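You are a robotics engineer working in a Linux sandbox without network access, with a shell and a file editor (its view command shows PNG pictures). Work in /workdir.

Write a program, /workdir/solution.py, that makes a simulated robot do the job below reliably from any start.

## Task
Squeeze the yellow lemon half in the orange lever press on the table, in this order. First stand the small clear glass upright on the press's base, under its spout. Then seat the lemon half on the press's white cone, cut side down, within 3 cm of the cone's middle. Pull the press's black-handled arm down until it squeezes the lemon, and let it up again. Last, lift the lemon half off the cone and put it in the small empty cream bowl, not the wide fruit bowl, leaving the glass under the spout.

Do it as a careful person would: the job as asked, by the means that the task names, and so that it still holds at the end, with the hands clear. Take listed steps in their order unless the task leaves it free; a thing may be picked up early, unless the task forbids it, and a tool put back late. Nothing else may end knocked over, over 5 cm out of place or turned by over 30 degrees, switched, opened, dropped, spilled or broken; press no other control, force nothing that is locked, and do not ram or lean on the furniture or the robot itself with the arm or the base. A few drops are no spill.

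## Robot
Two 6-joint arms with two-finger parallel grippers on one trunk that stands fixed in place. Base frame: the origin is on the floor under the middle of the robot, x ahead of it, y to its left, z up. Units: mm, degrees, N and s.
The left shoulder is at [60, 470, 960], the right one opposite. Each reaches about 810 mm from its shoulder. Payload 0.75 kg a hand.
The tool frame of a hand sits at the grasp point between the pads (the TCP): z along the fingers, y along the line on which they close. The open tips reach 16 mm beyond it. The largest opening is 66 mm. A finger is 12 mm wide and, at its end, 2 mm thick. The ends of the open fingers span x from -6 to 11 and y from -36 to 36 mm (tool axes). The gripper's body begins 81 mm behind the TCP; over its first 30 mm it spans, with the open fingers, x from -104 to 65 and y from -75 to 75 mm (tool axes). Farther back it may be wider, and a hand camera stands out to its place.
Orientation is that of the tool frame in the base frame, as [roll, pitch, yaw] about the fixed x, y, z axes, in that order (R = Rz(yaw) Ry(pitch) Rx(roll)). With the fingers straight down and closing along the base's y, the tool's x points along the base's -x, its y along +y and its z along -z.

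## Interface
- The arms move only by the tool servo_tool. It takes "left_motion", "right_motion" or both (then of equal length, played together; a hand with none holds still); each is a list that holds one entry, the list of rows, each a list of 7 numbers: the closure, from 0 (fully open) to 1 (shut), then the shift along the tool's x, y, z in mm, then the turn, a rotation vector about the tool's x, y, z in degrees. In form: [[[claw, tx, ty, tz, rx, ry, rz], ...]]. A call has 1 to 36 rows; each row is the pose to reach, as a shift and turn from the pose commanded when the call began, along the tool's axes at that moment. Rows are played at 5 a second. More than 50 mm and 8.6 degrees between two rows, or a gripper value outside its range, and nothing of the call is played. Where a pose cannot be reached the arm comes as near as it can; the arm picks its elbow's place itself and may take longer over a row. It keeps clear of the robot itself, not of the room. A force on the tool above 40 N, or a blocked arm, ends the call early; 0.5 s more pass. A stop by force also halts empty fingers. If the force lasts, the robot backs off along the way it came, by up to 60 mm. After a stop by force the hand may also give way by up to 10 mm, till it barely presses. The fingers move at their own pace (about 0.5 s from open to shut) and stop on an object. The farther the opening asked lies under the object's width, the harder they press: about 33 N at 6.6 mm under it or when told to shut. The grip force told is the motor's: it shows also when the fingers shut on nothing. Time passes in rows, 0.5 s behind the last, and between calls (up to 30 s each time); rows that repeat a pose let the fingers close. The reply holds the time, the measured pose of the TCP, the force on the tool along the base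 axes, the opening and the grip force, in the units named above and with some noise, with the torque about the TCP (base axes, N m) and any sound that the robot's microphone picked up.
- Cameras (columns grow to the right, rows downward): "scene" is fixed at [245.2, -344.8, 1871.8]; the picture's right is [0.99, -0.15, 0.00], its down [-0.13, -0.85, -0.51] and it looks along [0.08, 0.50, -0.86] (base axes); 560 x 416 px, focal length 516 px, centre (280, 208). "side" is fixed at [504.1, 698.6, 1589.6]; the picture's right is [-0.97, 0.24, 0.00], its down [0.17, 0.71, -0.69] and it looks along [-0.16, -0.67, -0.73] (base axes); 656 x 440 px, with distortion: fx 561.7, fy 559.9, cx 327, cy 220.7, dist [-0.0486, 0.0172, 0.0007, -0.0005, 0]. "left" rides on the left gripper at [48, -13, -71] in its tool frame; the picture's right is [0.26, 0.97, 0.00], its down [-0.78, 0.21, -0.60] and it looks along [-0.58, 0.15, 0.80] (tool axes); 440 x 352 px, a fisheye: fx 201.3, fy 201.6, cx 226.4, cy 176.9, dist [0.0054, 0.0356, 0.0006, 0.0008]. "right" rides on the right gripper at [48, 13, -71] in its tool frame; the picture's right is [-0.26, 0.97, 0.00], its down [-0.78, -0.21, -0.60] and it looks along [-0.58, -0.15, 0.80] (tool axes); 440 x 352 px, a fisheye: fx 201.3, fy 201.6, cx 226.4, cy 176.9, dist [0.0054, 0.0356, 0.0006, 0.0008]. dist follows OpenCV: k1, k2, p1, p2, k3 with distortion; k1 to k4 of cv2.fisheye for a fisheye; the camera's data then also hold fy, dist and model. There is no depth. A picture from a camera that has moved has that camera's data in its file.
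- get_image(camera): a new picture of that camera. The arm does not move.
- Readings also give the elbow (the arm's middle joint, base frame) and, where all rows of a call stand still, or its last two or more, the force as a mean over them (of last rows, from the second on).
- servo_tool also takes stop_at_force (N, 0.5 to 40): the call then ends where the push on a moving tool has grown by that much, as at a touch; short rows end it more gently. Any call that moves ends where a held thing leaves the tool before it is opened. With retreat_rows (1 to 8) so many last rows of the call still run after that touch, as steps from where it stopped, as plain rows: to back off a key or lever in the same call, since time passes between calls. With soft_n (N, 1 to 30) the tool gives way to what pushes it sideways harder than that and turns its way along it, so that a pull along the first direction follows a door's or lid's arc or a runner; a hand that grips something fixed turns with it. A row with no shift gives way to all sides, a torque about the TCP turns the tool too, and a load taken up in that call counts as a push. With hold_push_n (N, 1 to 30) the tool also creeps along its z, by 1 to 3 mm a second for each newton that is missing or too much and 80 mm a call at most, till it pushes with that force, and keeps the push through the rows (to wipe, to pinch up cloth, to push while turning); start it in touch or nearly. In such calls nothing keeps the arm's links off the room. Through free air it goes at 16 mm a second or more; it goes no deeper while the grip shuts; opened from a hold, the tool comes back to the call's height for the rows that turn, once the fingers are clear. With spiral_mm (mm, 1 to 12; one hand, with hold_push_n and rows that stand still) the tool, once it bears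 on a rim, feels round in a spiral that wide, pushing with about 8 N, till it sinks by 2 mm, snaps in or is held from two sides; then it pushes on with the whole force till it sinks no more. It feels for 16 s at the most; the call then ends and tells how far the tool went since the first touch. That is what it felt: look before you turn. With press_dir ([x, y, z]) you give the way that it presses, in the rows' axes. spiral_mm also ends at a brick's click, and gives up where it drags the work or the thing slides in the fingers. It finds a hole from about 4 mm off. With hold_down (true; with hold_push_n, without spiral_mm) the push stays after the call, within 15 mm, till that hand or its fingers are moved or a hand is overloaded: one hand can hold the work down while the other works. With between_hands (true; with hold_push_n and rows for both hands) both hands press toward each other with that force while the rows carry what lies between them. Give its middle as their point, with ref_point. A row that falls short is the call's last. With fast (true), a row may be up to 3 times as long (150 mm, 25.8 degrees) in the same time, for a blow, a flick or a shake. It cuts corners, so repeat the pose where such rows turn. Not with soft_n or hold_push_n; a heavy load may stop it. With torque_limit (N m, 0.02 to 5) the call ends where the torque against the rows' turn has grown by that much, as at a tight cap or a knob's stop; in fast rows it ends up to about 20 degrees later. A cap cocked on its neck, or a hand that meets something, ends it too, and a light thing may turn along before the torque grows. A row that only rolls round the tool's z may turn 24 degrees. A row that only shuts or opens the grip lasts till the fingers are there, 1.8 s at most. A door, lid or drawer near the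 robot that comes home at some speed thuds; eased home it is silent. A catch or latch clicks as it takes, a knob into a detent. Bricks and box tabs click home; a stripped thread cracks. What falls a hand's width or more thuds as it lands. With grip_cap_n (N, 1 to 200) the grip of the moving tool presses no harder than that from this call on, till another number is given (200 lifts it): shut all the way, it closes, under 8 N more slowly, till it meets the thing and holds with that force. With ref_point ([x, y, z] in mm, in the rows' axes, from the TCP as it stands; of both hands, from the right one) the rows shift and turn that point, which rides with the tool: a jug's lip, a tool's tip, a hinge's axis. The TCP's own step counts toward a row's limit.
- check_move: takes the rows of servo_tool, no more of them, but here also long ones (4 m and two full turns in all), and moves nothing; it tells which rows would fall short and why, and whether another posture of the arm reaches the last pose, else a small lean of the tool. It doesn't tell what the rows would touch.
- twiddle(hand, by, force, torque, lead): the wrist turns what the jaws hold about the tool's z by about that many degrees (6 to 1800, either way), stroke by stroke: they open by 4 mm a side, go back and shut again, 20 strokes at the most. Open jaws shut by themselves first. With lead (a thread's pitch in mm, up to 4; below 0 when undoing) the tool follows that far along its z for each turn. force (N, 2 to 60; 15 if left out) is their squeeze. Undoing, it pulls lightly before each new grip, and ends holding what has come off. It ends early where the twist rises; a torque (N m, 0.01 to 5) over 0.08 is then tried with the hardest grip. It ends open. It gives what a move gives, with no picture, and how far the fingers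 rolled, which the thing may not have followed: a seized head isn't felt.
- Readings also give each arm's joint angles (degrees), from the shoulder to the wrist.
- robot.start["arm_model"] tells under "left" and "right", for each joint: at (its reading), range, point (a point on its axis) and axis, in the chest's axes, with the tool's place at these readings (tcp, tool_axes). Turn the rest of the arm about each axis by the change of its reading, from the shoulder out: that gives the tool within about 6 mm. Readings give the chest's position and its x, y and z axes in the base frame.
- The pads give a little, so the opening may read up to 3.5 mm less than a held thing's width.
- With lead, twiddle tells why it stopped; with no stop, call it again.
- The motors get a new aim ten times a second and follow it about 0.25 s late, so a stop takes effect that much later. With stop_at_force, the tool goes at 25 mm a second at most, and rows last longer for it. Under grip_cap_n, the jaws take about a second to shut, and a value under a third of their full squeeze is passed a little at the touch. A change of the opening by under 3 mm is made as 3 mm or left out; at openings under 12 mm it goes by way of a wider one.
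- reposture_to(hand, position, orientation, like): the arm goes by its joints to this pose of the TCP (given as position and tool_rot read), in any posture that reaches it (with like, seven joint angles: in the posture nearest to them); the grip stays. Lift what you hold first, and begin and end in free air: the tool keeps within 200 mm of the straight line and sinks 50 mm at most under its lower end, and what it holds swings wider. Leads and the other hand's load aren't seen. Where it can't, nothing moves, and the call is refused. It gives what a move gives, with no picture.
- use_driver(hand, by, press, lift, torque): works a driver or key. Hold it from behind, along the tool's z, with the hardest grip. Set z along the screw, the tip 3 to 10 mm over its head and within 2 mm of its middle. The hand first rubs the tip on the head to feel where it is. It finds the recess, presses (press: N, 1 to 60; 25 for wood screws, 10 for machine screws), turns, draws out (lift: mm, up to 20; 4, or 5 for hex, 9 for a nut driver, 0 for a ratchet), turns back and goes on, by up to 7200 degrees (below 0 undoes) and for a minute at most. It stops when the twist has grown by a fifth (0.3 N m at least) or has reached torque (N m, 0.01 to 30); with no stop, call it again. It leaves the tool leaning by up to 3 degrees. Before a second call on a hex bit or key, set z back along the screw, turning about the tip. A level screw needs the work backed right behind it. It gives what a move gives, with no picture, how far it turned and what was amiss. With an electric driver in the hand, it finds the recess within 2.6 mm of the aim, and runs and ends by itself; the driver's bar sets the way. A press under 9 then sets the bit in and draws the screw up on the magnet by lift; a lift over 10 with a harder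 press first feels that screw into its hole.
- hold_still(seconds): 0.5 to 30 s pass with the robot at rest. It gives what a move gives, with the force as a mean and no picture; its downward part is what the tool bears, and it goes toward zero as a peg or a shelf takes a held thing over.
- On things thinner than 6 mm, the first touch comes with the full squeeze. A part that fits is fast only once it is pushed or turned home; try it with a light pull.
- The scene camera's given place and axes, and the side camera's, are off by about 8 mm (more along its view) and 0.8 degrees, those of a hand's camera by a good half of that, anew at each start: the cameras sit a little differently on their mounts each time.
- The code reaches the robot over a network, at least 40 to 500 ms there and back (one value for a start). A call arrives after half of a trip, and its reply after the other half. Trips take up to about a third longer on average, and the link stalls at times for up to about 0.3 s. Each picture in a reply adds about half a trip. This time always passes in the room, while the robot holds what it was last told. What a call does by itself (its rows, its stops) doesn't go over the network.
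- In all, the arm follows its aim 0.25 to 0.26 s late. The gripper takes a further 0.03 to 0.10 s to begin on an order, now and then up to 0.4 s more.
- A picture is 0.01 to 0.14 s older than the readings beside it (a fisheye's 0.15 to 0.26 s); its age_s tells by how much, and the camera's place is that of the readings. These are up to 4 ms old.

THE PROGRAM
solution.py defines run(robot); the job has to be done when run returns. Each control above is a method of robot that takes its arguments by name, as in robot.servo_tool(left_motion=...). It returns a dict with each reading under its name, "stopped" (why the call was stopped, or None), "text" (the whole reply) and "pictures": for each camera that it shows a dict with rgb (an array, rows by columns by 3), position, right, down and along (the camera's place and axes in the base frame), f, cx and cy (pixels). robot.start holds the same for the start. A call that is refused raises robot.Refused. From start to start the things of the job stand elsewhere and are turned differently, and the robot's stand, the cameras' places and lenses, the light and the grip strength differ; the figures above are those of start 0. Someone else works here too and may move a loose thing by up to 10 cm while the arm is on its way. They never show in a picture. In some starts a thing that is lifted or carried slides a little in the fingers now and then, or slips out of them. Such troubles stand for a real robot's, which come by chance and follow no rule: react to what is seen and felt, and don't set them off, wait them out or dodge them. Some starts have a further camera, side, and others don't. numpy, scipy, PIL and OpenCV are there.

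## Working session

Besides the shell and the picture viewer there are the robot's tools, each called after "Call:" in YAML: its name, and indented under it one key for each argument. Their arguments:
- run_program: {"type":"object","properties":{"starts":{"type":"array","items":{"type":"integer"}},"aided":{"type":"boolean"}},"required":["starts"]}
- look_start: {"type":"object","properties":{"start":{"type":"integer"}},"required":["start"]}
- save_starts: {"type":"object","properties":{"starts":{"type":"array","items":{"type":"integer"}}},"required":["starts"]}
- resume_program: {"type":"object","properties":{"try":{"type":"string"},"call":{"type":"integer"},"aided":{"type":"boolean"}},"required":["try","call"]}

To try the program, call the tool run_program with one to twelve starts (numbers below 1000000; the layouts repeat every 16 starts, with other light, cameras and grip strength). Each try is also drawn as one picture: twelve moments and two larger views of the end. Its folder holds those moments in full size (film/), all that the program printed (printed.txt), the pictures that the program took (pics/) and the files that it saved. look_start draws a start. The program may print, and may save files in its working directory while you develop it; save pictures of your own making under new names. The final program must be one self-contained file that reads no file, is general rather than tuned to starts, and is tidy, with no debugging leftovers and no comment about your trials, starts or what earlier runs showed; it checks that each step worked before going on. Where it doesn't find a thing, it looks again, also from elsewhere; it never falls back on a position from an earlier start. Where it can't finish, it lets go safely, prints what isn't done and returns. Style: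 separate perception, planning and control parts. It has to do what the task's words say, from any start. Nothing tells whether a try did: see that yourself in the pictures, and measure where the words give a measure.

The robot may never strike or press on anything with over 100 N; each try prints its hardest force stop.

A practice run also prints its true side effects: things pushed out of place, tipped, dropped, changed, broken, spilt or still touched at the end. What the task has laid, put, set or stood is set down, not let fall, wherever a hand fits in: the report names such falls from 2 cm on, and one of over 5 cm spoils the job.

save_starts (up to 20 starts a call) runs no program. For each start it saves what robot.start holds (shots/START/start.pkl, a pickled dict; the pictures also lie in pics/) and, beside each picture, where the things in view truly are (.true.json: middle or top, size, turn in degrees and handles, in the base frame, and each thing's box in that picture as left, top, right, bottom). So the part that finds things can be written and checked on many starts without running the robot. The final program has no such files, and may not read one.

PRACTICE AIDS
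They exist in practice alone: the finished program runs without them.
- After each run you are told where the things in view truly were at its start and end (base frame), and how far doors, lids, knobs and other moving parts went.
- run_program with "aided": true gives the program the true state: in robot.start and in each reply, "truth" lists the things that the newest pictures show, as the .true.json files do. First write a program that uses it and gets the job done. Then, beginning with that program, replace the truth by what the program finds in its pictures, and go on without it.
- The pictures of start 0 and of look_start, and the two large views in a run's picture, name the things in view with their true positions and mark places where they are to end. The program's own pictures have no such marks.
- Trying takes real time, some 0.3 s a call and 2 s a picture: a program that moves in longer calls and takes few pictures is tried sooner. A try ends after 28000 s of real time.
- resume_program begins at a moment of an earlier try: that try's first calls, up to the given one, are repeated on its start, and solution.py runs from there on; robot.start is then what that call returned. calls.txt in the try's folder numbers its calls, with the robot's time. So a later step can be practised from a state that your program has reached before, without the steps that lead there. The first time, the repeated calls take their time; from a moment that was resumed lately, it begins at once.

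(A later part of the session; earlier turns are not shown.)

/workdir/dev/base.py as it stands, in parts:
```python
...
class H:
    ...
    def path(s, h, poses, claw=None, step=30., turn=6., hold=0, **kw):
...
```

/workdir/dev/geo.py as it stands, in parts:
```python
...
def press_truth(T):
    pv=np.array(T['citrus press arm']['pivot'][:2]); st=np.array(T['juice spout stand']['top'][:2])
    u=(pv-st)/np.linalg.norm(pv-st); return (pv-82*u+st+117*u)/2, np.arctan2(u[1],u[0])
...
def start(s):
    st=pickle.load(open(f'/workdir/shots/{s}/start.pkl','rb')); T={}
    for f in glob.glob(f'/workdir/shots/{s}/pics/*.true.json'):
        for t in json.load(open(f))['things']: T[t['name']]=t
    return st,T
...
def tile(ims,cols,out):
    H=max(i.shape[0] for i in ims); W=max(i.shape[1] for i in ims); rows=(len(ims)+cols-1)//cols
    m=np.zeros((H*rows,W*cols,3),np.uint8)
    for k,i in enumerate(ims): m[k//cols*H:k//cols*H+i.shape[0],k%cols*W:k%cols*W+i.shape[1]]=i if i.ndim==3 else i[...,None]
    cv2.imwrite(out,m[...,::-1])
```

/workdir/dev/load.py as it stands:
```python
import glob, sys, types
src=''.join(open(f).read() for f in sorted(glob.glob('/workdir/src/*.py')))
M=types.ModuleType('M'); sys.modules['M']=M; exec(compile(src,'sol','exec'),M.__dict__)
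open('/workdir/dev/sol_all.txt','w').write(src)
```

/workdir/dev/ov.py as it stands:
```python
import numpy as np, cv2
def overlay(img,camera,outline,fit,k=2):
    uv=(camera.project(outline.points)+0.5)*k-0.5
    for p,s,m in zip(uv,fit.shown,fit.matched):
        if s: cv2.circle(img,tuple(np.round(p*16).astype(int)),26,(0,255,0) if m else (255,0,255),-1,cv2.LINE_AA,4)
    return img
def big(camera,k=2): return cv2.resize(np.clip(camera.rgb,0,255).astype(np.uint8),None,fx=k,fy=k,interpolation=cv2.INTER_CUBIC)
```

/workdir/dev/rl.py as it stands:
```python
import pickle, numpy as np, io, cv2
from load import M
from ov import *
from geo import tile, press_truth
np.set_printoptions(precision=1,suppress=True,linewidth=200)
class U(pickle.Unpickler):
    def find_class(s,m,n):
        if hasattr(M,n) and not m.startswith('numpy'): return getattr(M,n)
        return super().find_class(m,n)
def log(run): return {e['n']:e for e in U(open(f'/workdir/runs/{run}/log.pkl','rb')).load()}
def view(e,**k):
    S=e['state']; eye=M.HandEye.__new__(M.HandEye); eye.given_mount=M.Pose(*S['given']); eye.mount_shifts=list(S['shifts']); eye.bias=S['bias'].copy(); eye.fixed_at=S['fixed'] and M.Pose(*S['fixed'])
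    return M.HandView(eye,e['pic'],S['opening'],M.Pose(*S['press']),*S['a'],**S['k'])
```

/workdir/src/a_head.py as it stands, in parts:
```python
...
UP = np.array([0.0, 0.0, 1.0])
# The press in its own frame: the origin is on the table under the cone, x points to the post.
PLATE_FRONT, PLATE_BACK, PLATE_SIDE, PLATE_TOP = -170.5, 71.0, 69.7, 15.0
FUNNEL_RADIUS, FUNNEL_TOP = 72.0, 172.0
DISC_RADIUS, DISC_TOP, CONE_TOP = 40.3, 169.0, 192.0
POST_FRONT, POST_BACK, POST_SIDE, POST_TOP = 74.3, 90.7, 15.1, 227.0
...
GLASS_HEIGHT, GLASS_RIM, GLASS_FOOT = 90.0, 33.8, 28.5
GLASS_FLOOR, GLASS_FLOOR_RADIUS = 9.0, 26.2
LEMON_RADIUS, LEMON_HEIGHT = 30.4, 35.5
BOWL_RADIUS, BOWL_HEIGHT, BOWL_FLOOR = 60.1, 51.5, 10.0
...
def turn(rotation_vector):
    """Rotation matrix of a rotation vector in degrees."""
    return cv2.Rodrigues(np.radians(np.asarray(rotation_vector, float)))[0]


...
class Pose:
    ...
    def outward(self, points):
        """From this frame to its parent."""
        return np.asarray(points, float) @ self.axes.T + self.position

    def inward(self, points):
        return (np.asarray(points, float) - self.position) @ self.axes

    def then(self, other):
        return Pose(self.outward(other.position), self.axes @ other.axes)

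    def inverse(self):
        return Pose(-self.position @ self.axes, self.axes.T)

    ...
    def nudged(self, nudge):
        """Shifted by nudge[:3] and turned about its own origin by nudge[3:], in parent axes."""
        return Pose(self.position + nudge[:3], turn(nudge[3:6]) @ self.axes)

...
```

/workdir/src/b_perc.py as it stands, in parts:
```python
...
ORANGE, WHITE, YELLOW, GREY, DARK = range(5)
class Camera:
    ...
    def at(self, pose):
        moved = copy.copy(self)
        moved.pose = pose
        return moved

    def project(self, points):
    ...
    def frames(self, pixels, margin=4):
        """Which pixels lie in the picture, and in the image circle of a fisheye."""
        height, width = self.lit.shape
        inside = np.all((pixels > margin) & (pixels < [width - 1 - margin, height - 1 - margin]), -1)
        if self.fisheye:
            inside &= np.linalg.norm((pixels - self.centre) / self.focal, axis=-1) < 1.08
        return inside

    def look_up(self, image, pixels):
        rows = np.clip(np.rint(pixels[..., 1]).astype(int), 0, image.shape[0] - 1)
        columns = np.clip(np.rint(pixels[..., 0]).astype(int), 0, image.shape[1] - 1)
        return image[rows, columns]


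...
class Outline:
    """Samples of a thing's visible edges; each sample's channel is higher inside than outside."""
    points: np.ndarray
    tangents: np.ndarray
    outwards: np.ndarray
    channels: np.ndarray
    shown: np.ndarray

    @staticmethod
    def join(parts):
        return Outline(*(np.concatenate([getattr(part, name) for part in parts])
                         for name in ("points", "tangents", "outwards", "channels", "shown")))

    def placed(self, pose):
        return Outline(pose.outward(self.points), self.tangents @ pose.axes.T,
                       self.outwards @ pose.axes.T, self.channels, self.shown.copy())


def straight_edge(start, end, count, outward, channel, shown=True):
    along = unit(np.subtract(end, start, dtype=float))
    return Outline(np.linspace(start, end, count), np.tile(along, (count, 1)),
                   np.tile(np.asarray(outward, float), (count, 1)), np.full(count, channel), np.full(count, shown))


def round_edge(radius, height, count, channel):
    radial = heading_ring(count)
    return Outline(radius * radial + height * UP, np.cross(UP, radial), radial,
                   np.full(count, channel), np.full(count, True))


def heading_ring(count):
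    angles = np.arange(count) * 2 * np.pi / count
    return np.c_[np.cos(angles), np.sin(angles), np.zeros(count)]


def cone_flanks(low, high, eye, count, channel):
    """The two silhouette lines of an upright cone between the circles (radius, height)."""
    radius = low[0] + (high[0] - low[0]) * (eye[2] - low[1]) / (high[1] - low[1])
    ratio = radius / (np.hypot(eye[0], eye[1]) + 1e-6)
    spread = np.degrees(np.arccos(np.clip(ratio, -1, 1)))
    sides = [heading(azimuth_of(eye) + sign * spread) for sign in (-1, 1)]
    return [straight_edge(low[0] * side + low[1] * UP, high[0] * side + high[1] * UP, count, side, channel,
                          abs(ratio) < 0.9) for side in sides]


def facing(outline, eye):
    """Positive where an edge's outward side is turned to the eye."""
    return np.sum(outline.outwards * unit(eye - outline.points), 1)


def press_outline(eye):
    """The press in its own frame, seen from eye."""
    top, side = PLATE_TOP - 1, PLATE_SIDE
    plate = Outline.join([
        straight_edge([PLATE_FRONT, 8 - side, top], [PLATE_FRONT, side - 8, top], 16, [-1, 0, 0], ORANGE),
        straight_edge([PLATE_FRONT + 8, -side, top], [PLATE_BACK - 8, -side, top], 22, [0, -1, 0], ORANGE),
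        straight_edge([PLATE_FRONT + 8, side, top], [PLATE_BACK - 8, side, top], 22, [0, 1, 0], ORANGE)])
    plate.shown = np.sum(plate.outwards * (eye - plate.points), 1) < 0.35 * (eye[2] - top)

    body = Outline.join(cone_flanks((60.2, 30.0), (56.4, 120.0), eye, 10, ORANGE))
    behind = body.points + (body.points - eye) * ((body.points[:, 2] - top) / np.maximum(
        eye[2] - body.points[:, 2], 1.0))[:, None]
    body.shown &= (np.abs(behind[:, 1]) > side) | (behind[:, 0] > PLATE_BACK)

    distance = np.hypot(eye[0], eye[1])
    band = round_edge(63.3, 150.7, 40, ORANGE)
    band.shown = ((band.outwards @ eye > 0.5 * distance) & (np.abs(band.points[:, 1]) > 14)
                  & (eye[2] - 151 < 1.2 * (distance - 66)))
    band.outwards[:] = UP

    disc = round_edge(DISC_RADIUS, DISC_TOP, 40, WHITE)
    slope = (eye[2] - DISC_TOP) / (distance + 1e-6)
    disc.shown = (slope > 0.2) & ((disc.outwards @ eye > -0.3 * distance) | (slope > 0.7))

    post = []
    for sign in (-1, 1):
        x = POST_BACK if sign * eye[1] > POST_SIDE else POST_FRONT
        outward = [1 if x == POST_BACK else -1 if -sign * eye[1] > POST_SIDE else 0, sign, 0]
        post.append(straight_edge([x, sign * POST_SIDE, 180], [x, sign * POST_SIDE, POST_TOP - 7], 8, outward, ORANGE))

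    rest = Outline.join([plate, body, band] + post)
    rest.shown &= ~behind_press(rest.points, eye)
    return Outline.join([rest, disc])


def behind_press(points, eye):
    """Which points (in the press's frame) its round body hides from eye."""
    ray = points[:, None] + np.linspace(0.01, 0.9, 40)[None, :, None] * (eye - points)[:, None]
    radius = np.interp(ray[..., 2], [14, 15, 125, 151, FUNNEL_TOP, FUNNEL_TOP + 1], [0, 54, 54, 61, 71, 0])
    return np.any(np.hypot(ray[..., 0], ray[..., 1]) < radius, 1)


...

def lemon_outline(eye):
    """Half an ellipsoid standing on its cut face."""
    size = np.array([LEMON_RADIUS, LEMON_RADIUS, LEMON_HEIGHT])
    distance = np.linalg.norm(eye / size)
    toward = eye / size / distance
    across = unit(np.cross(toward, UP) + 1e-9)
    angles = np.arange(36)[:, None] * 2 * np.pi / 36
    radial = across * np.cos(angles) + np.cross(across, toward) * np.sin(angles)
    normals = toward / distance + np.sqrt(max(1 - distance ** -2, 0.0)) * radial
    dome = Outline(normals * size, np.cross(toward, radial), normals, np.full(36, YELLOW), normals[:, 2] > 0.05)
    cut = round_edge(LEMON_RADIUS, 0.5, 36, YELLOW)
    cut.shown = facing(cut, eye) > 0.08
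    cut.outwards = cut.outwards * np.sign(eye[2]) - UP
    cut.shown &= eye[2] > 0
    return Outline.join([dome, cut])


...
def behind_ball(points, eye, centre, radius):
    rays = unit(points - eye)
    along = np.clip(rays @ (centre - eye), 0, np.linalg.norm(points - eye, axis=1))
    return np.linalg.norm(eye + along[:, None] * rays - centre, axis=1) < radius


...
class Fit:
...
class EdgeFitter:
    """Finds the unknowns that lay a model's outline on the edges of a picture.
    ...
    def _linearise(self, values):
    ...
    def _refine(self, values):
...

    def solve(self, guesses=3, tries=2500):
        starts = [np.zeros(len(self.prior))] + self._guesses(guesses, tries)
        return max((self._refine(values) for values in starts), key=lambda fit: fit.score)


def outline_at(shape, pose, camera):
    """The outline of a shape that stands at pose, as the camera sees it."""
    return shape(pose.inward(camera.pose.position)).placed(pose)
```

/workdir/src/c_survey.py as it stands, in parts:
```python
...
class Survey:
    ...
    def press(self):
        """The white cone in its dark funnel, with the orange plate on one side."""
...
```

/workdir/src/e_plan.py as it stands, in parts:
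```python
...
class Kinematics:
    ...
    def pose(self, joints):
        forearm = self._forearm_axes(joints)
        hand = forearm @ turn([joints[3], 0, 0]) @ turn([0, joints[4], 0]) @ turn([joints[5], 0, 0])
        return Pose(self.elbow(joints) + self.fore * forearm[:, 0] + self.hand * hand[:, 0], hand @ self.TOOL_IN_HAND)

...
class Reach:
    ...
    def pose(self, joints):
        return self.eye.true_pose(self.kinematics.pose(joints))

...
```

View /workdir/v/m.png

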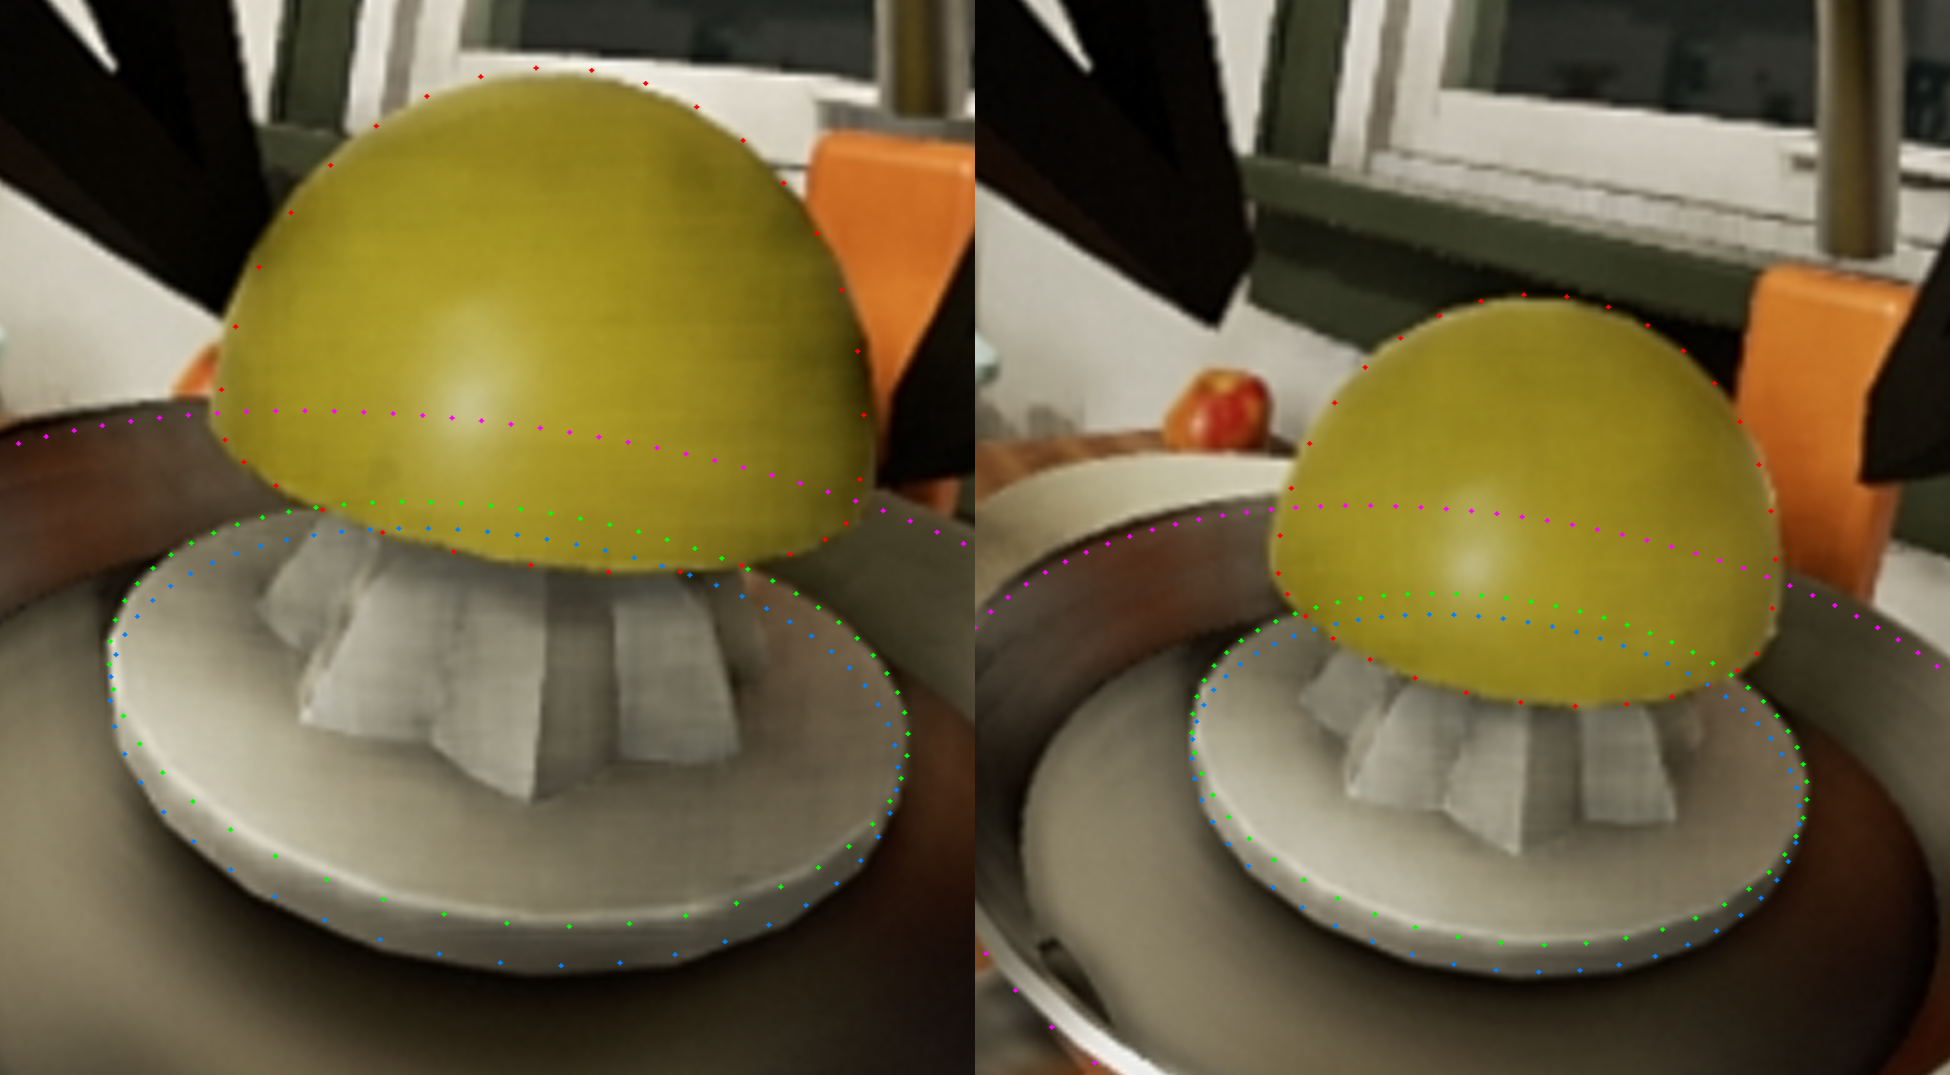

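```bash
cd /workdir; python3 - <<'E'
s=open('src/a_head.py').read()
s=s.replace("DISC_RADIUS, DISC_TOP, CONE_TOP = 40.3, 169.0, 192.0","DISC_RADIUS, DISC_BOTTOM, DISC_TOP, CONE_TOP = 40.3, 164.2, 169.0, 192.0\nBODY_LOW_RADIUS, BODY_HIGH_RADIUS, BAND_RADIUS, BAND_TOP = 60.2, 56.4, 63.3, 150.7")
s=s.replace("PLATE_FRONT, PLATE_BACK, PLATE_SIDE, PLATE_TOP = -170.5, 71.0, 69.7, 15.0","PLATE_FRONT, PLATE_BACK, PLATE_SIDE, PLATE_EDGE, PLATE_TOP = -170.5, 71.0, 69.7, 14.0, 15.0")
s=s.replace("LEMON_RADIUS, LEMON_HEIGHT = 30.4, 35.5","LEMON_RADIUS, LEMON_HEIGHT = 30.8, 35.5")
open('src/a_head.py','w').write(s)
s=open('src/b_perc.py').read()
s=s.replace("top, side = PLATE_TOP - 1, PLATE_SIDE","top, side = PLATE_EDGE, PLATE_SIDE")
s=s.replace("cone_flanks((60.2, 30.0), (56.4, 120.0), eye, 10, ORANGE)","cone_flanks((BODY_LOW_RADIUS, 30.0), (BODY_HIGH_RADIUS, 120.0), eye, 10, ORANGE)")
s=s.replace("round_edge(63.3, 150.7, 40, ORANGE)","round_edge(BAND_RADIUS, BAND_TOP, 40, ORANGE)")
s=s.replace("(eye[2] - 151 < 1.2","(eye[2] - BAND_TOP < 1.2")
old=s[s.index("    disc = round_edge(DISC_RADIUS"):s.index("    post = []")]
s=s.replace(old,"")
s=s.replace("    return Outline.join([rest, disc])\n",'''    return Outline.join([rest, disc_outline(eye, 40)])


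def disc_outline(eye, count=96):
    """The white disc under the cone, in the press's frame: its far top edge and its near bottom edge."""
    disc = round_edge(DISC_RADIUS, DISC_TOP, count, WHITE)
    disc.points[facing(disc, eye) > 0, 2] = DISC_BOTTOM
    distance = np.hypot(eye[0], eye[1]) + 1e-6
    slope = (eye[2] - DISC_TOP) / distance
    disc.shown = (slope > 0.2) & ((disc.outwards @ eye > -0.3 * distance) | (slope > 0.7))
    return disc
''')
s=s.replace("def lemon_outline(eye):","def lemon_outline(eye, count=36):")
s=s.replace("angles = np.arange(36)[:, None] * 2 * np.pi / 36","angles = np.arange(count)[:, None] * 2 * np.pi / count")
s=s.replace("np.full(36, YELLOW)","np.full(count, YELLOW)")
s=s.replace('''    cut = round_edge(LEMON_RADIUS, 0.5, 36, YELLOW)
    cut.shown = facing(cut, eye) > 0.08
    cut.outwards = cut.outwards * np.sign(eye[2]) - UP
    cut.shown &= eye[2] > 0
''','''    cut = round_edge(LEMON_RADIUS, 0.0, count, YELLOW)
    cut.shown = facing(cut, eye) > 0.08
    cut.outwards = np.tile(-UP, (count, 1)) if eye[2] < 30 else cut.outwards - UP
''')
old=s[s.index("    @staticmethod\n    def _edges("):s.index("    def solve(self")]
new='''    @staticmethod
    def _edges(camera, channels, pixels, normals, reach, exact):
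        """How far along its normal each sample finds an edge, and whether it finds one.

        A sample's own channel tells its edge from others; all colours together place it more exactly.
        """
        offsets = np.arange(-reach - 2, reach + 2.1, 0.5)
        line = pixels[:, None] + offsets[None, :, None] * normals[:, None]
        sideways = np.c_[-normals[:, 1], normals[:, 0]][:, None]

        def fall(images, layers):
            layers = np.broadcast_to(layers, line.shape[:2])
            profile = np.mean([map_coordinates(images, [layers, spot[..., 1], spot[..., 0]], order=1, mode="nearest")
                               for spot in (line - 1.3 * sideways, line, line + 1.3 * sideways)], 0)
            return -2 * gaussian_filter1d(profile, 1.6, axis=1, order=1)
        if exact:
            drop = np.linalg.norm([fall(np.moveaxis(camera.rgb, 2, 0), k) for k in range(3)], axis=0)
        else:
            drop = fall(camera.channels, channels[:, None])
        peaks = (drop[:, 4:-4] >= drop[:, 3:-5]) & (drop[:, 4:-4] >= drop[:, 5:-3])
        nearness = np.exp(-0.5 * (offsets[4:-4] / reach) ** 2)
        best = np.argmax(peaks * np.sqrt(np.maximum(drop[:, 4:-4], 0)) * nearness, 1) + 4
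        before, peak, after = (drop[np.arange(len(best)), best + k] for k in (-1, 0, 1))
        offset = offsets[best] + 0.5 * np.clip(0.5 * (before - after) / (before - 2 * peak + after - 1e-6), -1, 1)
        found = (peak > (8 if exact else 4)) & (peak >= before) & (peak >= after)
        inner = camera.look_up(camera.lit, pixels + (offset - 2)[:, None] * normals)
        return offset, found & (inner | (channels == DARK))

    def refine(self, values, exact=False):
        for reach in (2.5, 2.0, 1.5) if exact else (7.0, 4.5, 3.0, 2.0, 2.0):
            camera, channels, pixels, normals, shown, slopes = self._linearise(values)
            offset, found = self._edges(camera, channels, pixels, normals, reach, exact)
            design = np.einsum("ni,nij->nj", normals, slopes)
            noise = np.where(channels == GREY, 2.0, 1.0)
            step = np.zeros(len(values))
            for _ in range(5):
                miss = (offset - design @ step) / noise
                weight = (shown & found) / (1 + (miss / (0.3 * reach)) ** 2) / noise ** 2
                information = design.T @ (weight[:, None] * design) + np.diag(self.prior ** -2)
                step = np.linalg.solve(information, design.T @ (weight * offset) - values / self.prior ** 2)
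            values = values + step
        matched = shown & found & (np.abs(offset - design @ step) < 0.5 + 0.6 * noise)
        score = matched.sum() - 0.5 * (shown & ~matched).sum() - 0.5 * np.sum((values / self.prior) ** 2)
        return Fit(values, np.sqrt(np.diag(np.linalg.inv(information))), shown, matched, score)

'''
s=s.replace(old,new).replace("self._refine(values) for","self.refine(values) for")
open('src/b_perc.py','w').write(s)
E
cat > dev/t18.py <<'E'
# bundle adjustment of the shapes on logged hand views
import sys; sys.path.insert(0,'dev')
from rl import *
from geo import start
import scipy.sparse as sp, scipy.sparse.linalg as spl
np.set_printoptions(precision=2,suppress=True,linewidth=220)
names='LEMON_RADIUS LEMON_HEIGHT DISC_RADIUS DISC_TOP DISC_BOTTOM BODY_LOW_RADIUS BODY_HIGH_RADIUS BAND_RADIUS BAND_TOP PLATE_FRONT PLATE_SIDE PLATE_EDGE POST_FRONT POST_BACK POST_SIDE GLASS_RIM GLASS_FOOT GLASS_HEIGHT GLASS_FLOOR GLASS_FLOOR_RADIUS BOWL_RADIUS BOWL_HEIGHT'.split()
prior=np.full(len(names),3.0); g0=np.array([getattr(M,n) for n in names]); g0[0]=30.85; prior[0]=0.1
def setg(g):
    for n,v in zip(names,g): setattr(M,n,float(v))
V=[]
for run in sys.argv[1:]:
    s=int(run.split('start')[1]); st,T=start(s%16); c,a=press_truth(T)
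    P=M.Pose(np.r_[c,745.],M.turn([0,0,np.degrees(a)]))
    for n,e in log(run).items():
        if 'state' not in e: continue
        v=view(e)
        if not v.sees_press: continue
        tr=e['truth']
        if abs(tr.get('reamer cone',{'now':0})['now'])>0.05: continue
        cam=P.then(v.press.inverse()).then(v.camera.pose); things=[]
        for name,shape,h in (('lemon half',lambda e:M.lemon_outline(e,72),18),('juice glass',M.glass_outline,45),('dessert bowl',M.bowl_outline,25.7)):
            t=tr.get(name)
            if t is None: continue
            cen=np.array(t['centre'],float); tilt=t['tilt']
            if name=='juice glass' and tilt>0: continue
            if tilt>8: continue
            if t['foot_top_z'][0]==745: cen[2]=745+h
            px=v.picture.at(cam).project(cen[None])
            if not v.picture.frames(px,15)[0]: continue
            things.append(dict(name=name,shape=shape,h=h,cen=cen,sp=np.array([.4,.4,.1 if t['foot_top_z'][0]==745 else .3,max(tilt,.05),max(tilt,.05)])))
        v.press=P; v.held=None
        V.append(dict(id=(run,n),v=v,cam=cam,P=P,things=things,x=np.zeros(6+5*len(things)),sp=np.concatenate([[8,8,8,.7,.7,.7]]+[t['sp'] for t in things])))
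print(len(V),'views')
def scene(d,x):
    v=d['v']; cam=v.picture.at(d['cam'].nudged(x[:6])); parts=[M.outline_at(M.press_outline,d['P'],cam)]; labels=['press']*len(parts[0].points)
    for k,t in enumerate(d['things']):
        y=x[6+5*k:11+5*k]; pose=M.Pose(t['cen']).nudged(np.r_[y,0]).then(M.Pose(-t['h']*M.UP)); o=M.outline_at(t['shape'],pose,cam)
        o.shown&=~M.behind_press(d['P'].inward(o.points),d['P'].inward(cam.pose.position))
        if t['name']=='lemon half': parts[0].shown&=~M.behind_ball(parts[0].points,cam.pose.position,pose.outward(6*M.UP),33)
        parts.append(o); labels+=[t['name']]*len(o.points)
    d['labels']=np.array(labels)
    return cam,M.Outline.join(parts)
g=g0.copy()
for it,(reach,exact) in enumerate(((7,0),(5,0),(4,0),(3,0),(2.5,1),(2,1),(2,1))):
    H=np.diag(prior**-2); b=-(g-g0)/prior**2; keep=[]
    for d in V:
        setg(g); F=M.EdgeFitter(lambda x:scene(d,x),d['sp'],d['v'].behind_hand)
        cam,ch,px,nm,sh,sl=F._linearise(d['x']); off,fo=F._edges(cam,ch,px,nm,float(reach),exact)
        A=np.einsum('ni,nij->nj',nm,sl); G=[]
        for k in range(len(g)):
            setg(g+0.02*np.eye(len(g))[k]); c2,o2=scene(d,d['x']); G.append(np.sum((c2.project(o2.points)-px)*nm,1)/0.02)
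        G=np.array(G).T; noise=np.where(ch==M.GREY,1.2,.5)
        w=(sh&fo)/(1+(off/(0.35*reach))**2)/noise**2; w[np.abs(G).max(1)>20]=0; w[np.abs(A).max(1)>40]=0
        Hx=A.T@(w[:,None]*A)+np.diag(d['sp']**-2); bx=A.T@(w*off)-d['x']/d['sp']**2; C=G.T@(w[:,None]*A); Hi=np.linalg.inv(Hx)
        H+=G.T@(w[:,None]*G)-C@Hi@C.T; b+=G.T@(w*off)-C@Hi@bx; keep.append((Hi,bx,C)); d['res']=(off,sh,fo,d['labels'],ch)
    dg=np.linalg.solve(H,b); g=g+dg
    for d,(Hi,bx,C) in zip(V,keep): d['x']=d['x']+Hi@(bx-C.T@dg)
    print(it,g)
for n,a,b_,s in zip(names,g0,g,np.sqrt(np.diag(np.linalg.inv(H)))): print('%-20s %7.2f -> %7.2f +- %.2f'%(n,a,b_,s))
for d in V:
    off,sh,fo,lab,ch=d['res']; print(d['id'],d['x'][:6],*['%s %d/%d %.2f'%(l[:5],(sh&fo&(abs(off)<1.1)&(lab==l)).sum(),(sh&(lab==l)).sum(),np.median(abs(off[sh&fo&(lab==l)])) if (sh&fo&(lab==l)).any() else 0) for l in np.unique(lab)],d['x'][6:11])
E
time python3 dev/t18.py 005_start1 005_start3 007_start1 011_start1
```

```text
45 views
0 [  29.96   33.78   39.73  165.19  160.06   59.18   55.8    62.22  145.37 -170.88   69.39    9.88   74.71   90.07   15.09   32.89   27.95   87.4     6.78   26.42   59.62   47.72]
1 [  30.14   33.56   39.68  164.96  159.71   59.03   55.93   62.16  145.14 -170.82   69.34    9.87   74.68   89.69   15.12   32.93   26.9    87.42    6.67   26.5    59.6    47.72]
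2 [  30.21   33.6    39.72  164.97  159.74   59.03   55.89   62.21  145.44 -170.78   69.32   10.21   74.65   89.56   15.13   32.9    26.28   87.93    7.19   26.5    59.59   48.02]
3 [  30.26   33.63   39.79  164.9   159.7    59.07   55.86   62.24  145.57 -170.79   69.31   10.32   74.64   89.6    15.14   32.82   26.17   88.16    7.31   26.5    59.59   48.1 ]
4 [  30.46   33.73   39.93  164.67  159.53   59.27   55.82   62.87  146.04 -170.72   68.98   11.33   74.77   90.07   15.11   32.87   26.25   88.18    6.96   26.79   59.59   48.13]
5 [  30.48   33.78   39.97  164.63  159.52   59.31   55.78   62.98  146.19 -170.74   68.91   11.44   75.     89.96   15.21   32.79   26.31   88.14    6.96   26.86   59.61   48.03]
6 [  30.48   33.8    39.98  164.62  159.52   59.31   55.74   63.01  146.24 -170.74   68.88   11.44   75.19   89.81   15.29   32.76   26.41   88.11    6.93   26.87   59.62   47.98]
LEMON_RADIUS           30.85 ->   30.48 +- 0.05
LEMON_HEIGHT           35.50 ->   33.80 +- 0.08
DISC_RADIUS            40.30 ->   39.98 +- 0.08
DISC_TOP              169.00 ->  164.62 +- 0.11
DISC_BOTTOM           164.20 ->  159.52 +- 0.10
BODY_LOW_RADIUS        60.20 ->   59.31 +- 0.11
BODY_HIGH_RADIUS       56.40 ->   55.74 +- 0.11
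BAND_RADIUS            63.30 ->   63.01 +- 0.25
BAND_TOP              150.70 ->  146.24 +- 0.29
PLATE_FRONT          -170.50 -> -170.74 +- 0.17
PLATE_SIDE             69.70 ->   68.88 +- 0.11
PLATE_EDGE             14.00 ->   11.44 +- 0.30
POST_FRONT             74.30 ->   75.19 +- 0.44
POST_BACK              90.70 ->   89.81 +- 0.54
POST_SIDE              15.10 ->   15.29 +- 0.19
GLASS_RIM              33.80 ->   32.76 +- 0.20
GLASS_FOOT             28.50 ->   26.41 +- 0.40
GLASS_HEIGHT           90.00 ->   88.11 +- 0.43
GLASS_FLOOR             9.00 ->    6.93 +- 0.57
GLASS_FLOOR_RADIUS     26.20 ->   26.87 +- 0.21
BOWL_RADIUS            60.10 ->   59.62 +- 0.09
BOWL_HEIGHT            51.50 ->   47.98 +- 0.31
('005_start1', 2) [ 0.37  0.92 -3.8  -0.08  0.16 -0.18] desse 48/48 0.09 juice 0/0 0.00 lemon 62/66 0.09 press 108/117 0.18 [ 0.05 -0.1   0.01 -0.   -0.  ]
('005_start1', 4) [ 1.42  0.53 -3.46  0.09  0.49  0.06] juice 41/77 0.42 press 59/63 0.14 [-0.01  0.04  0.    0.    0.  ]
('005_start1', 7) [ 2.08  1.23 -5.9   0.29  0.11  0.06] juice 20/55 0.40 press 32/35 0.21 [ 0.1  0.2  0.  -0.   0. ]
('005_start1', 13) [ 2.72  1.38 -3.8   0.01  0.42  0.22] juice 27/56 0.34 press 24/27 0.10 [ 0.06  0.26 -0.   -0.   -0.  ]
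('005_start1', 18) [ 2.5   1.93 -3.69 -0.64  0.47 -0.21] desse 32/32 0.13 press 34/44 0.09 [-0.05  0.3   0.03 -0.   -0.01]
('005_start1', 20) [ 2.04  1.8  -5.13 -0.42 -0.01 -0.36] desse 16/19 0.12 press 32/43 0.12 [-0.07  0.06  0.01  0.01 -0.  ]
('005_start1', 23) [ 1.92  1.85 -4.98 -0.48 -0.06 -0.33] desse 15/18 0.11 press 32/43 0.19 [-0.17  0.27  0.03  0.01 -0.  ]
('005_start1', 28) [ 5.71  0.92 -3.35 -0.22  0.63 -0.05] desse 35/35 0.09 juice 38/75 0.43 press 66/76 0.21 [-0.04 -0.09 -0.07 -0.    0.  ]
('005_start1', 46) [ 1.15 -0.03 -5.3   0.06 -0.03  0.25] lemon 54/56 0.34 press 37/45 0.15 [-0.04  0.06 -0.21 -0.33 -7.3 ]
('005_start1', 48) [ 0.24  0.28 -5.49  0.18 -0.24 -0.04] lemon 53/56 0.24 press 26/26 0.14 [ 0.2   0.16  0.3   0.51 -6.26]
('005_start1', 51) [ 0.45  0.23 -4.96  0.11  0.01 -0.01] lemon 55/56 0.20 press 24/24 0.13 [-0.13  0.44  0.28  0.64 -5.52]
('005_start1', 53) [ 0.4   0.3  -4.84  0.03  0.01 -0.02] lemon 55/56 0.21 press 24/24 0.13 [-0.09  0.24  0.1   0.16 -5.14]
('005_start1', 58) [-0.04  1.1  -5.74  0.05 -0.27 -0.25] press 58/65 0.18 []
('005_start1', 61) [-0.16 -1.63 -5.17  0.18 -0.12 -0.34] juice 15/38 1.18 press 62/76 0.16 [ 0.02  0.15 -0.02  0.   -0.  ]
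('005_start1', 63) [-1.7  -0.64 -4.64  0.1  -0.4  -0.46] juice 14/28 0.90 press 54/70 0.11 [-0.02 -0.07  0.   -0.    0.  ]
('005_start3', 2) [ 3.58 -0.09 -2.74  0.01  0.69 -0.18] desse 44/44 0.11 juice 2/9 1.34 lemon 63/68 0.11 press 100/114 0.21 [-0.03 -0.13  0.01 -0.   -0.  ]
('005_start3', 4) [ 4.81  1.85 -4.32  0.05  0.33  0.13] desse 30/32 0.11 juice 19/68 0.60 press 58/60 0.21 [-0.03  0.07  0.01 -0.   -0.  ]
('005_start3', 7) [ 0.87 -0.24 -3.35  0.13  0.35  0.1 ] desse 29/32 0.17 press 41/43 0.16 [-0.26 -0.28 -0.05 -0.    0.  ]
('005_start3', 13) [ 0.83 -1.55 -4.54  0.49  0.18  0.27] desse 10/10 0.09 press 33/34 0.17 [ 0.03 -0.02 -0.01 -0.   -0.  ]
('005_start3', 16) [ 1.03 -0.41 -6.51  0.76  0.2   0.16] desse 22/26 0.36 press 30/31 0.08 [-0.14 -0.04 -0.02  0.    0.01]
('005_start3', 18) [ 2.96  2.03 -5.05 -0.28 -0.17 -0.34] desse 33/34 0.13 press 41/47 0.34 [-0.31  0.23  0.02  0.01 -0.01]
('005_start3', 20) [-0.28  1.93 -5.39 -0.22 -0.13 -0.38] desse 22/22 0.14 press 41/46 0.20 [-0.2   0.21  0.03  0.01 -0.01]
('005_start3', 26) [-0.6   2.47 -4.97 -0.39 -0.34 -0.41] desse 23/23 0.19 press 40/46 0.24 [ 0.14 -0.01  0.02  0.01  0.  ]
('005_start3', 31) [ 4.09  1.68 -5.   -0.26 -0.17  0.01] desse 34/34 0.13 press 53/53 0.19 [ 0.17  0.04  0.03  0.01 -0.01]
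('007_start1', 1) [ 0.27  0.14 -5.31  0.19 -0.28  0.05] lemon 54/55 0.20 press 24/24 0.13 [ 0.64  0.37  0.3   0.51 -5.47]
('007_start1', 6) [ 0.13  0.14 -5.42  0.18 -0.44  0.03] lemon 54/56 0.27 press 24/24 0.11 [ 0.24 -0.16 -0.24 -0.19 -6.44]
('007_start1', 10) [ 0.62 -0.03 -4.94 -0.01 -0.05  0.18] lemon 55/56 0.27 press 23/23 0.14 [-0.21  0.14 -0.1  -0.42 -5.88]
('007_start1', 16) [ 0.28  0.37 -5.15  0.12 -0.14 -0.05] lemon 53/55 0.18 press 23/23 0.08 [ 0.12  0.05  0.29  0.75 -6.07]
('007_start1', 22) [ 0.22  0.45 -4.96 -0.02 -0.13 -0.07] lemon 54/55 0.22 press 24/25 0.14 [ 0.33 -0.05 -0.01 -0.07 -5.8 ]
('007_start1', 28) [ 0.41  0.26 -4.78  0.02  0.01  0.02] lemon 53/55 0.23 press 24/25 0.10 [-0.08  0.04 -0.18  0.66 -5.43]
('007_start1', 34) [ 0.39  0.27 -4.72 -0.06  0.02  0.08] lemon 53/56 0.19 press 25/25 0.13 [ 0.68  0.11  0.11 -1.85 -0.52]
('011_start1', 1) [ 0.27  0.14 -5.31  0.19 -0.28  0.05] lemon 54/55 0.20 press 24/24 0.13 [ 0.64  0.37  0.3   0.51 -5.47]
('011_start1', 3) [ 0.05  0.17 -5.38  0.19 -0.37 -0.  ] lemon 52/55 0.18 press 24/24 0.15 [ 0.41  0.19 -0.11  1.19 -1.76]
('011_start1', 5) [ 0.21  0.3  -5.01  0.02 -0.2   0.01] lemon 54/55 0.19 press 24/24 0.15 [ 0.25 -0.09 -0.22  1.81 -1.52]
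('011_start1', 7) [ 0.09  0.3  -5.17  0.09 -0.25 -0.04] lemon 52/55 0.23 press 24/24 0.16 [ 0.4   0.08 -0.06  1.24 -2.25]
('011_start1', 9) [ 0.29  0.32 -5.1   0.02 -0.17  0.01] lemon 52/55 0.20 press 24/24 0.15 [ 0.28  0.22  0.27  1.52 -1.38]
('011_start1', 11) [ 0.24  0.23 -5.22  0.12 -0.23  0.02] lemon 53/55 0.17 press 24/24 0.15 [ 0.3   0.05  0.07  1.73 -1.47]
('011_start1', 13) [ 0.33  0.36 -4.83 -0.05 -0.06  0.01] lemon 54/55 0.19 press 24/24 0.18 [ 0.15 -0.16 -0.08  1.09 -1.61]
('011_start1', 15) [ 0.17  0.2  -5.19  0.11 -0.28  0.04] lemon 55/56 0.17 press 24/24 0.12 [ 0.58  0.16 -0.09  1.29 -1.7 ]
('011_start1', 17) [ 0.18  0.31 -4.96 -0.   -0.2   0.02] lemon 55/56 0.16 press 24/24 0.19 [ 0.36 -0.31 -0.33  1.38 -1.7 ]
('011_start1', 19) [ 0.26  0.25 -5.09  0.09 -0.17  0.01] lemon 55/56 0.20 press 24/24 0.15 [ 0.27  0.14  0.03  1.69 -1.42]
('011_start1', 21) [ 0.17  0.17 -5.72  0.37 -0.43 -0.02] lemon 60/64 0.38 press 24/24 0.18 [-0.32 -0.37 -0.08 -0.01  0.01]
('011_start1', 22) [ 0.22  0.16 -5.62  0.35 -0.36 -0.02] lemon 61/64 0.35 press 24/24 0.17 [-0.31 -0.4  -0.08 -0.01  0.  ]
('011_start1', 24) [ 0.54  0.29 -5.94  0.22 -0.31  0.05] lemon 63/65 0.25 press 27/28 0.14 [-0.59 -0.47  0.04 -0.01  0.  ]
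('011_start1', 25) [ 0.53  0.23 -5.84  0.19 -0.27  0.07] lemon 64/65 0.20 press 27/29 0.15 [-0.43 -0.52  0.03 -0.01  0.  ]
real	0m44.245s
user	0m43.262s
sys	0m0.953s
```

```bash
cd /workdir; cat >> dev/t18.py <<'E'
setg(g); rows=[]
for d in V:
    for k,t in enumerate(d['things']):
        if t['name']!='lemon half': continue
        cam,o=scene(d,d['x']); off,sh,fo,lab,ch=d['res']; m=lab=='lemon half'; dist=np.linalg.norm(cam.pose.position-t['cen'])
        idx=np.flatnonzero(m); ok=(sh&fo)[idx]
        if dist<135 and d['id'][1] in (21,22,24,25,3,46,1): 
            print(d['id'],round(dist)); dome=idx[:72][ok[:72]]; cut=idx[72:][ok[72:]]
            print('  nz ',o.outwards[dome,2]); print('  res',off[dome]*dist/201); print('  cut',off[cut]*dist/201)
E
python3 dev/t18.py 005_start1 011_start1 | tail -32
```

```text
('011_start1', 25) [ 0.53  0.16 -5.78  0.12 -0.26  0.13] lemon 64/65 0.21 press 28/30 0.16 [-0.45 -0.47  0.02 -0.01  0.  ]
('005_start1', 46) 93
  nz  [-0.02  0.07  0.38  0.46  0.53  0.6   0.66  0.72  0.78  0.83  0.87  0.91  0.94  0.96  0.98  0.99  0.99  0.99  0.98  0.96  0.94  0.91  0.87  0.82  0.78  0.72  0.6   0.53]
  res [-0.38 -0.29 -0.01  0.05  0.18 -0.06  0.19  0.33 -0.27 -0.31 -0.3  -0.25  0.21  0.11  0.18  0.35  0.2   0.09  0.26  0.03 -0.24  0.44 -0.02 -0.17 -0.19  0.23 -0.19 -0.29]
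  cut [ 0.07  0.34 -0.17  0.03  0.69 -0.07  0.09  0.02 -0.37  0.15 -0.12 -0.07  0.16  0.05 -0.14  0.03  0.1  -0.38  0.07  0.02 -0.07  0.02  0.09 -0.19  0.12  0.12  0.05]
('011_start1', 1) 92
  nz  [0.02 0.1  0.41 0.49 0.56 0.62 0.69 0.74 0.8  0.84 0.88 0.92 0.95 0.97 0.98 0.99 0.99 0.99 0.97 0.95 0.93 0.89 0.85 0.81 0.76 0.7  0.64 0.57 0.51]
  res [-0.22 -0.41 -0.05  0.    0.14 -0.01 -0.08 -0.01  0.13 -0.1  -0.22 -0.48  0.29  0.15  0.23  0.4   0.22  0.11  0.27 -0.16 -0.08  0.01 -0.18 -0.08 -0.07 -0.16 -0.07 -0.12 -0.1 ]
  cut [ 0.06 -0.1  -0.19 -0.02 -0.12  0.03  0.02  0.04  0.16  0.19 -0.08 -0.19  0.04  0.05 -0.11  0.03 -0.08 -0.06  0.06 -0.01 -0.07  0.04  0.03 -0.23  0.29  0.08]
('011_start1', 3) 92
  nz  [0.08 0.16 0.47 0.54 0.6  0.67 0.73 0.78 0.83 0.87 0.91 0.94 0.97 0.98 0.99 1.   0.99 0.98 0.97 0.94 0.91 0.88 0.83 0.78 0.73 0.67 0.61 0.54 0.47]
  res [-0.08 -0.53  0.05  0.03  0.25  0.11  0.71 -0.22 -0.65 -0.09 -0.15 -0.05  0.06 -0.1  -0.15 -0.1   0.08  0.15  0.22  0.07  0.05  0.12 -0.05 -0.1  -0.03 -0.1  -0.01 -0.08 -0.1 ]
  cut [ 0.09 -0.   -0.15 -0.01 -0.15 -0.06  0.15  0.01 -0.17  0.24  0.03 -0.11  0.08  0.06 -0.06  0.05  0.03 -0.02  0.09 -0.03 -0.06  0.01 -0.12 -0.26  0.26  0.02]
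('011_start1', 21) 93
  nz  [0.08 0.16 0.24 0.32 0.39 0.47 0.54 0.61 0.67 0.73 0.78 0.83 0.87 0.91 0.94 0.97 0.98 0.99 1.   0.99 0.98 0.97 0.94 0.91 0.87 0.83 0.78 0.73 0.67 0.61 0.54 0.47 0.39 0.32 0.24 0.08]
  res [-0.21 -0.73  0.43  0.34  0.44  0.28  0.29  0.34  0.26  0.31 -0.16  0.16 -0.27 -0.32 -0.33 -0.21 -0.22 -0.11 -0.11 -0.06 -0.18 -0.04 -0.13 -0.14  0.04  0.24  0.01  0.1  -0.    0.16  0.01  0.16  0.4   0.31  0.33  0.65]
  cut [ 0.18  0.09  0.03  0.12 -0.21  0.03  0.1  -0.16 -0.21  0.03  0.03 -0.17  0.13 -0.05 -0.01  0.1   0.   -0.05  0.12 -0.33 -0.17  0.14  0.07 -0.29 -0.11]
('011_start1', 22) 93
  nz  [0.08 0.16 0.24 0.32 0.4  0.47 0.54 0.61 0.67 0.73 0.78 0.83 0.87 0.91 0.94 0.97 0.98 0.99 1.   0.99 0.98 0.97 0.94 0.91 0.88 0.83 0.78 0.73 0.67 0.61 0.54 0.47 0.4  0.32 0.24 0.16 0.08]
  res [-0.36 -0.73  0.41  0.41  0.44  0.32  0.28  0.38  0.26  0.35 -0.22  0.2  -0.35 -0.27 -0.25 -0.19 -0.29 -0.18 -0.11 -0.12 -0.22 -0.08 -0.08 -0.15  0.07  0.38  0.05  0.1   0.06  0.09  0.02  0.21  0.42  0.29  0.2   0.81
  0.5 ]
  cut [ 0.2   0.07 -0.    0.06 -0.02 -0.02  0.1  -0.26 -0.1   0.05 -0.1  -0.17  0.08  0.08 -0.06  0.08  0.09 -0.12  0.06 -0.29  0.07  0.13  0.02 -0.21 -0.14 -0.12 -0.07]
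('011_start1', 24) 117
  nz  [0.09 0.17 0.24 0.32 0.4  0.47 0.54 0.61 0.67 0.73 0.78 0.83 0.87 0.91 0.94 0.96 0.98 0.99 1.   0.99 0.98 0.96 0.94 0.91 0.87 0.83 0.78 0.73 0.67 0.61 0.54 0.47 0.4  0.32 0.24 0.17 0.09]
  res [ 0.4   0.06  0.55 -0.41 -0.22 -0.28 -0.15  0.79  0.22  0.28  0.26  0.08  0.18  0.09 -0.05  0.07  0.02 -0.02 -0.07 -0.18 -0.21 -0.07 -0.08 -0.16 -0.07  0.01  0.23  1.23 -0.36 -0.38  0.33  0.52  0.28  0.15  0.22  0.26
  0.4 ]
  cut [ 0.15  0.14  0.15  0.22  0.09  0.01 -0.01  0.08 -0.02  0.    0.17 -0.1  -0.33 -0.08 -0.05 -0.09  0.24 -0.03 -0.24  0.06  0.12 -0.32  0.1   0.02 -0.09  0.09  0.08 -0.01]
('011_start1', 25) 120
  nz  [0.09 0.17 0.25 0.32 0.4  0.47 0.54 0.61 0.67 0.73 0.78 0.83 0.87 0.91 0.94 0.96 0.98 0.99 0.99 0.99 0.98 0.96 0.94 0.91 0.87 0.83 0.78 0.73 0.67 0.61 0.54 0.47 0.4  0.32 0.25 0.17 0.09]
  res [ 0.45  0.27 -0.05  1.28  0.23 -0.35 -0.16 -0.18 -0.61  0.36  0.18  0.03  0.12  0.12  0.03  0.07 -0.07 -0.18 -0.   -0.15 -0.14  0.07 -0.03 -0.02  0.06 -0.06  0.05 -0.06 -0.2  -0.38  0.49  0.53  0.38  0.1   0.18  0.29
  0.36]
  cut [ 0.36  0.29  0.26  0.21  0.01 -0.04 -0.09 -0.01 -0.04  0.04  0.13 -0.07 -0.18  0.15 -0.02 -0.02  0.19 -0.04 -0.23  0.02 -0.01 -0.3  -0.21 -0.08  0.12  0.11  0.07  0.03]
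```

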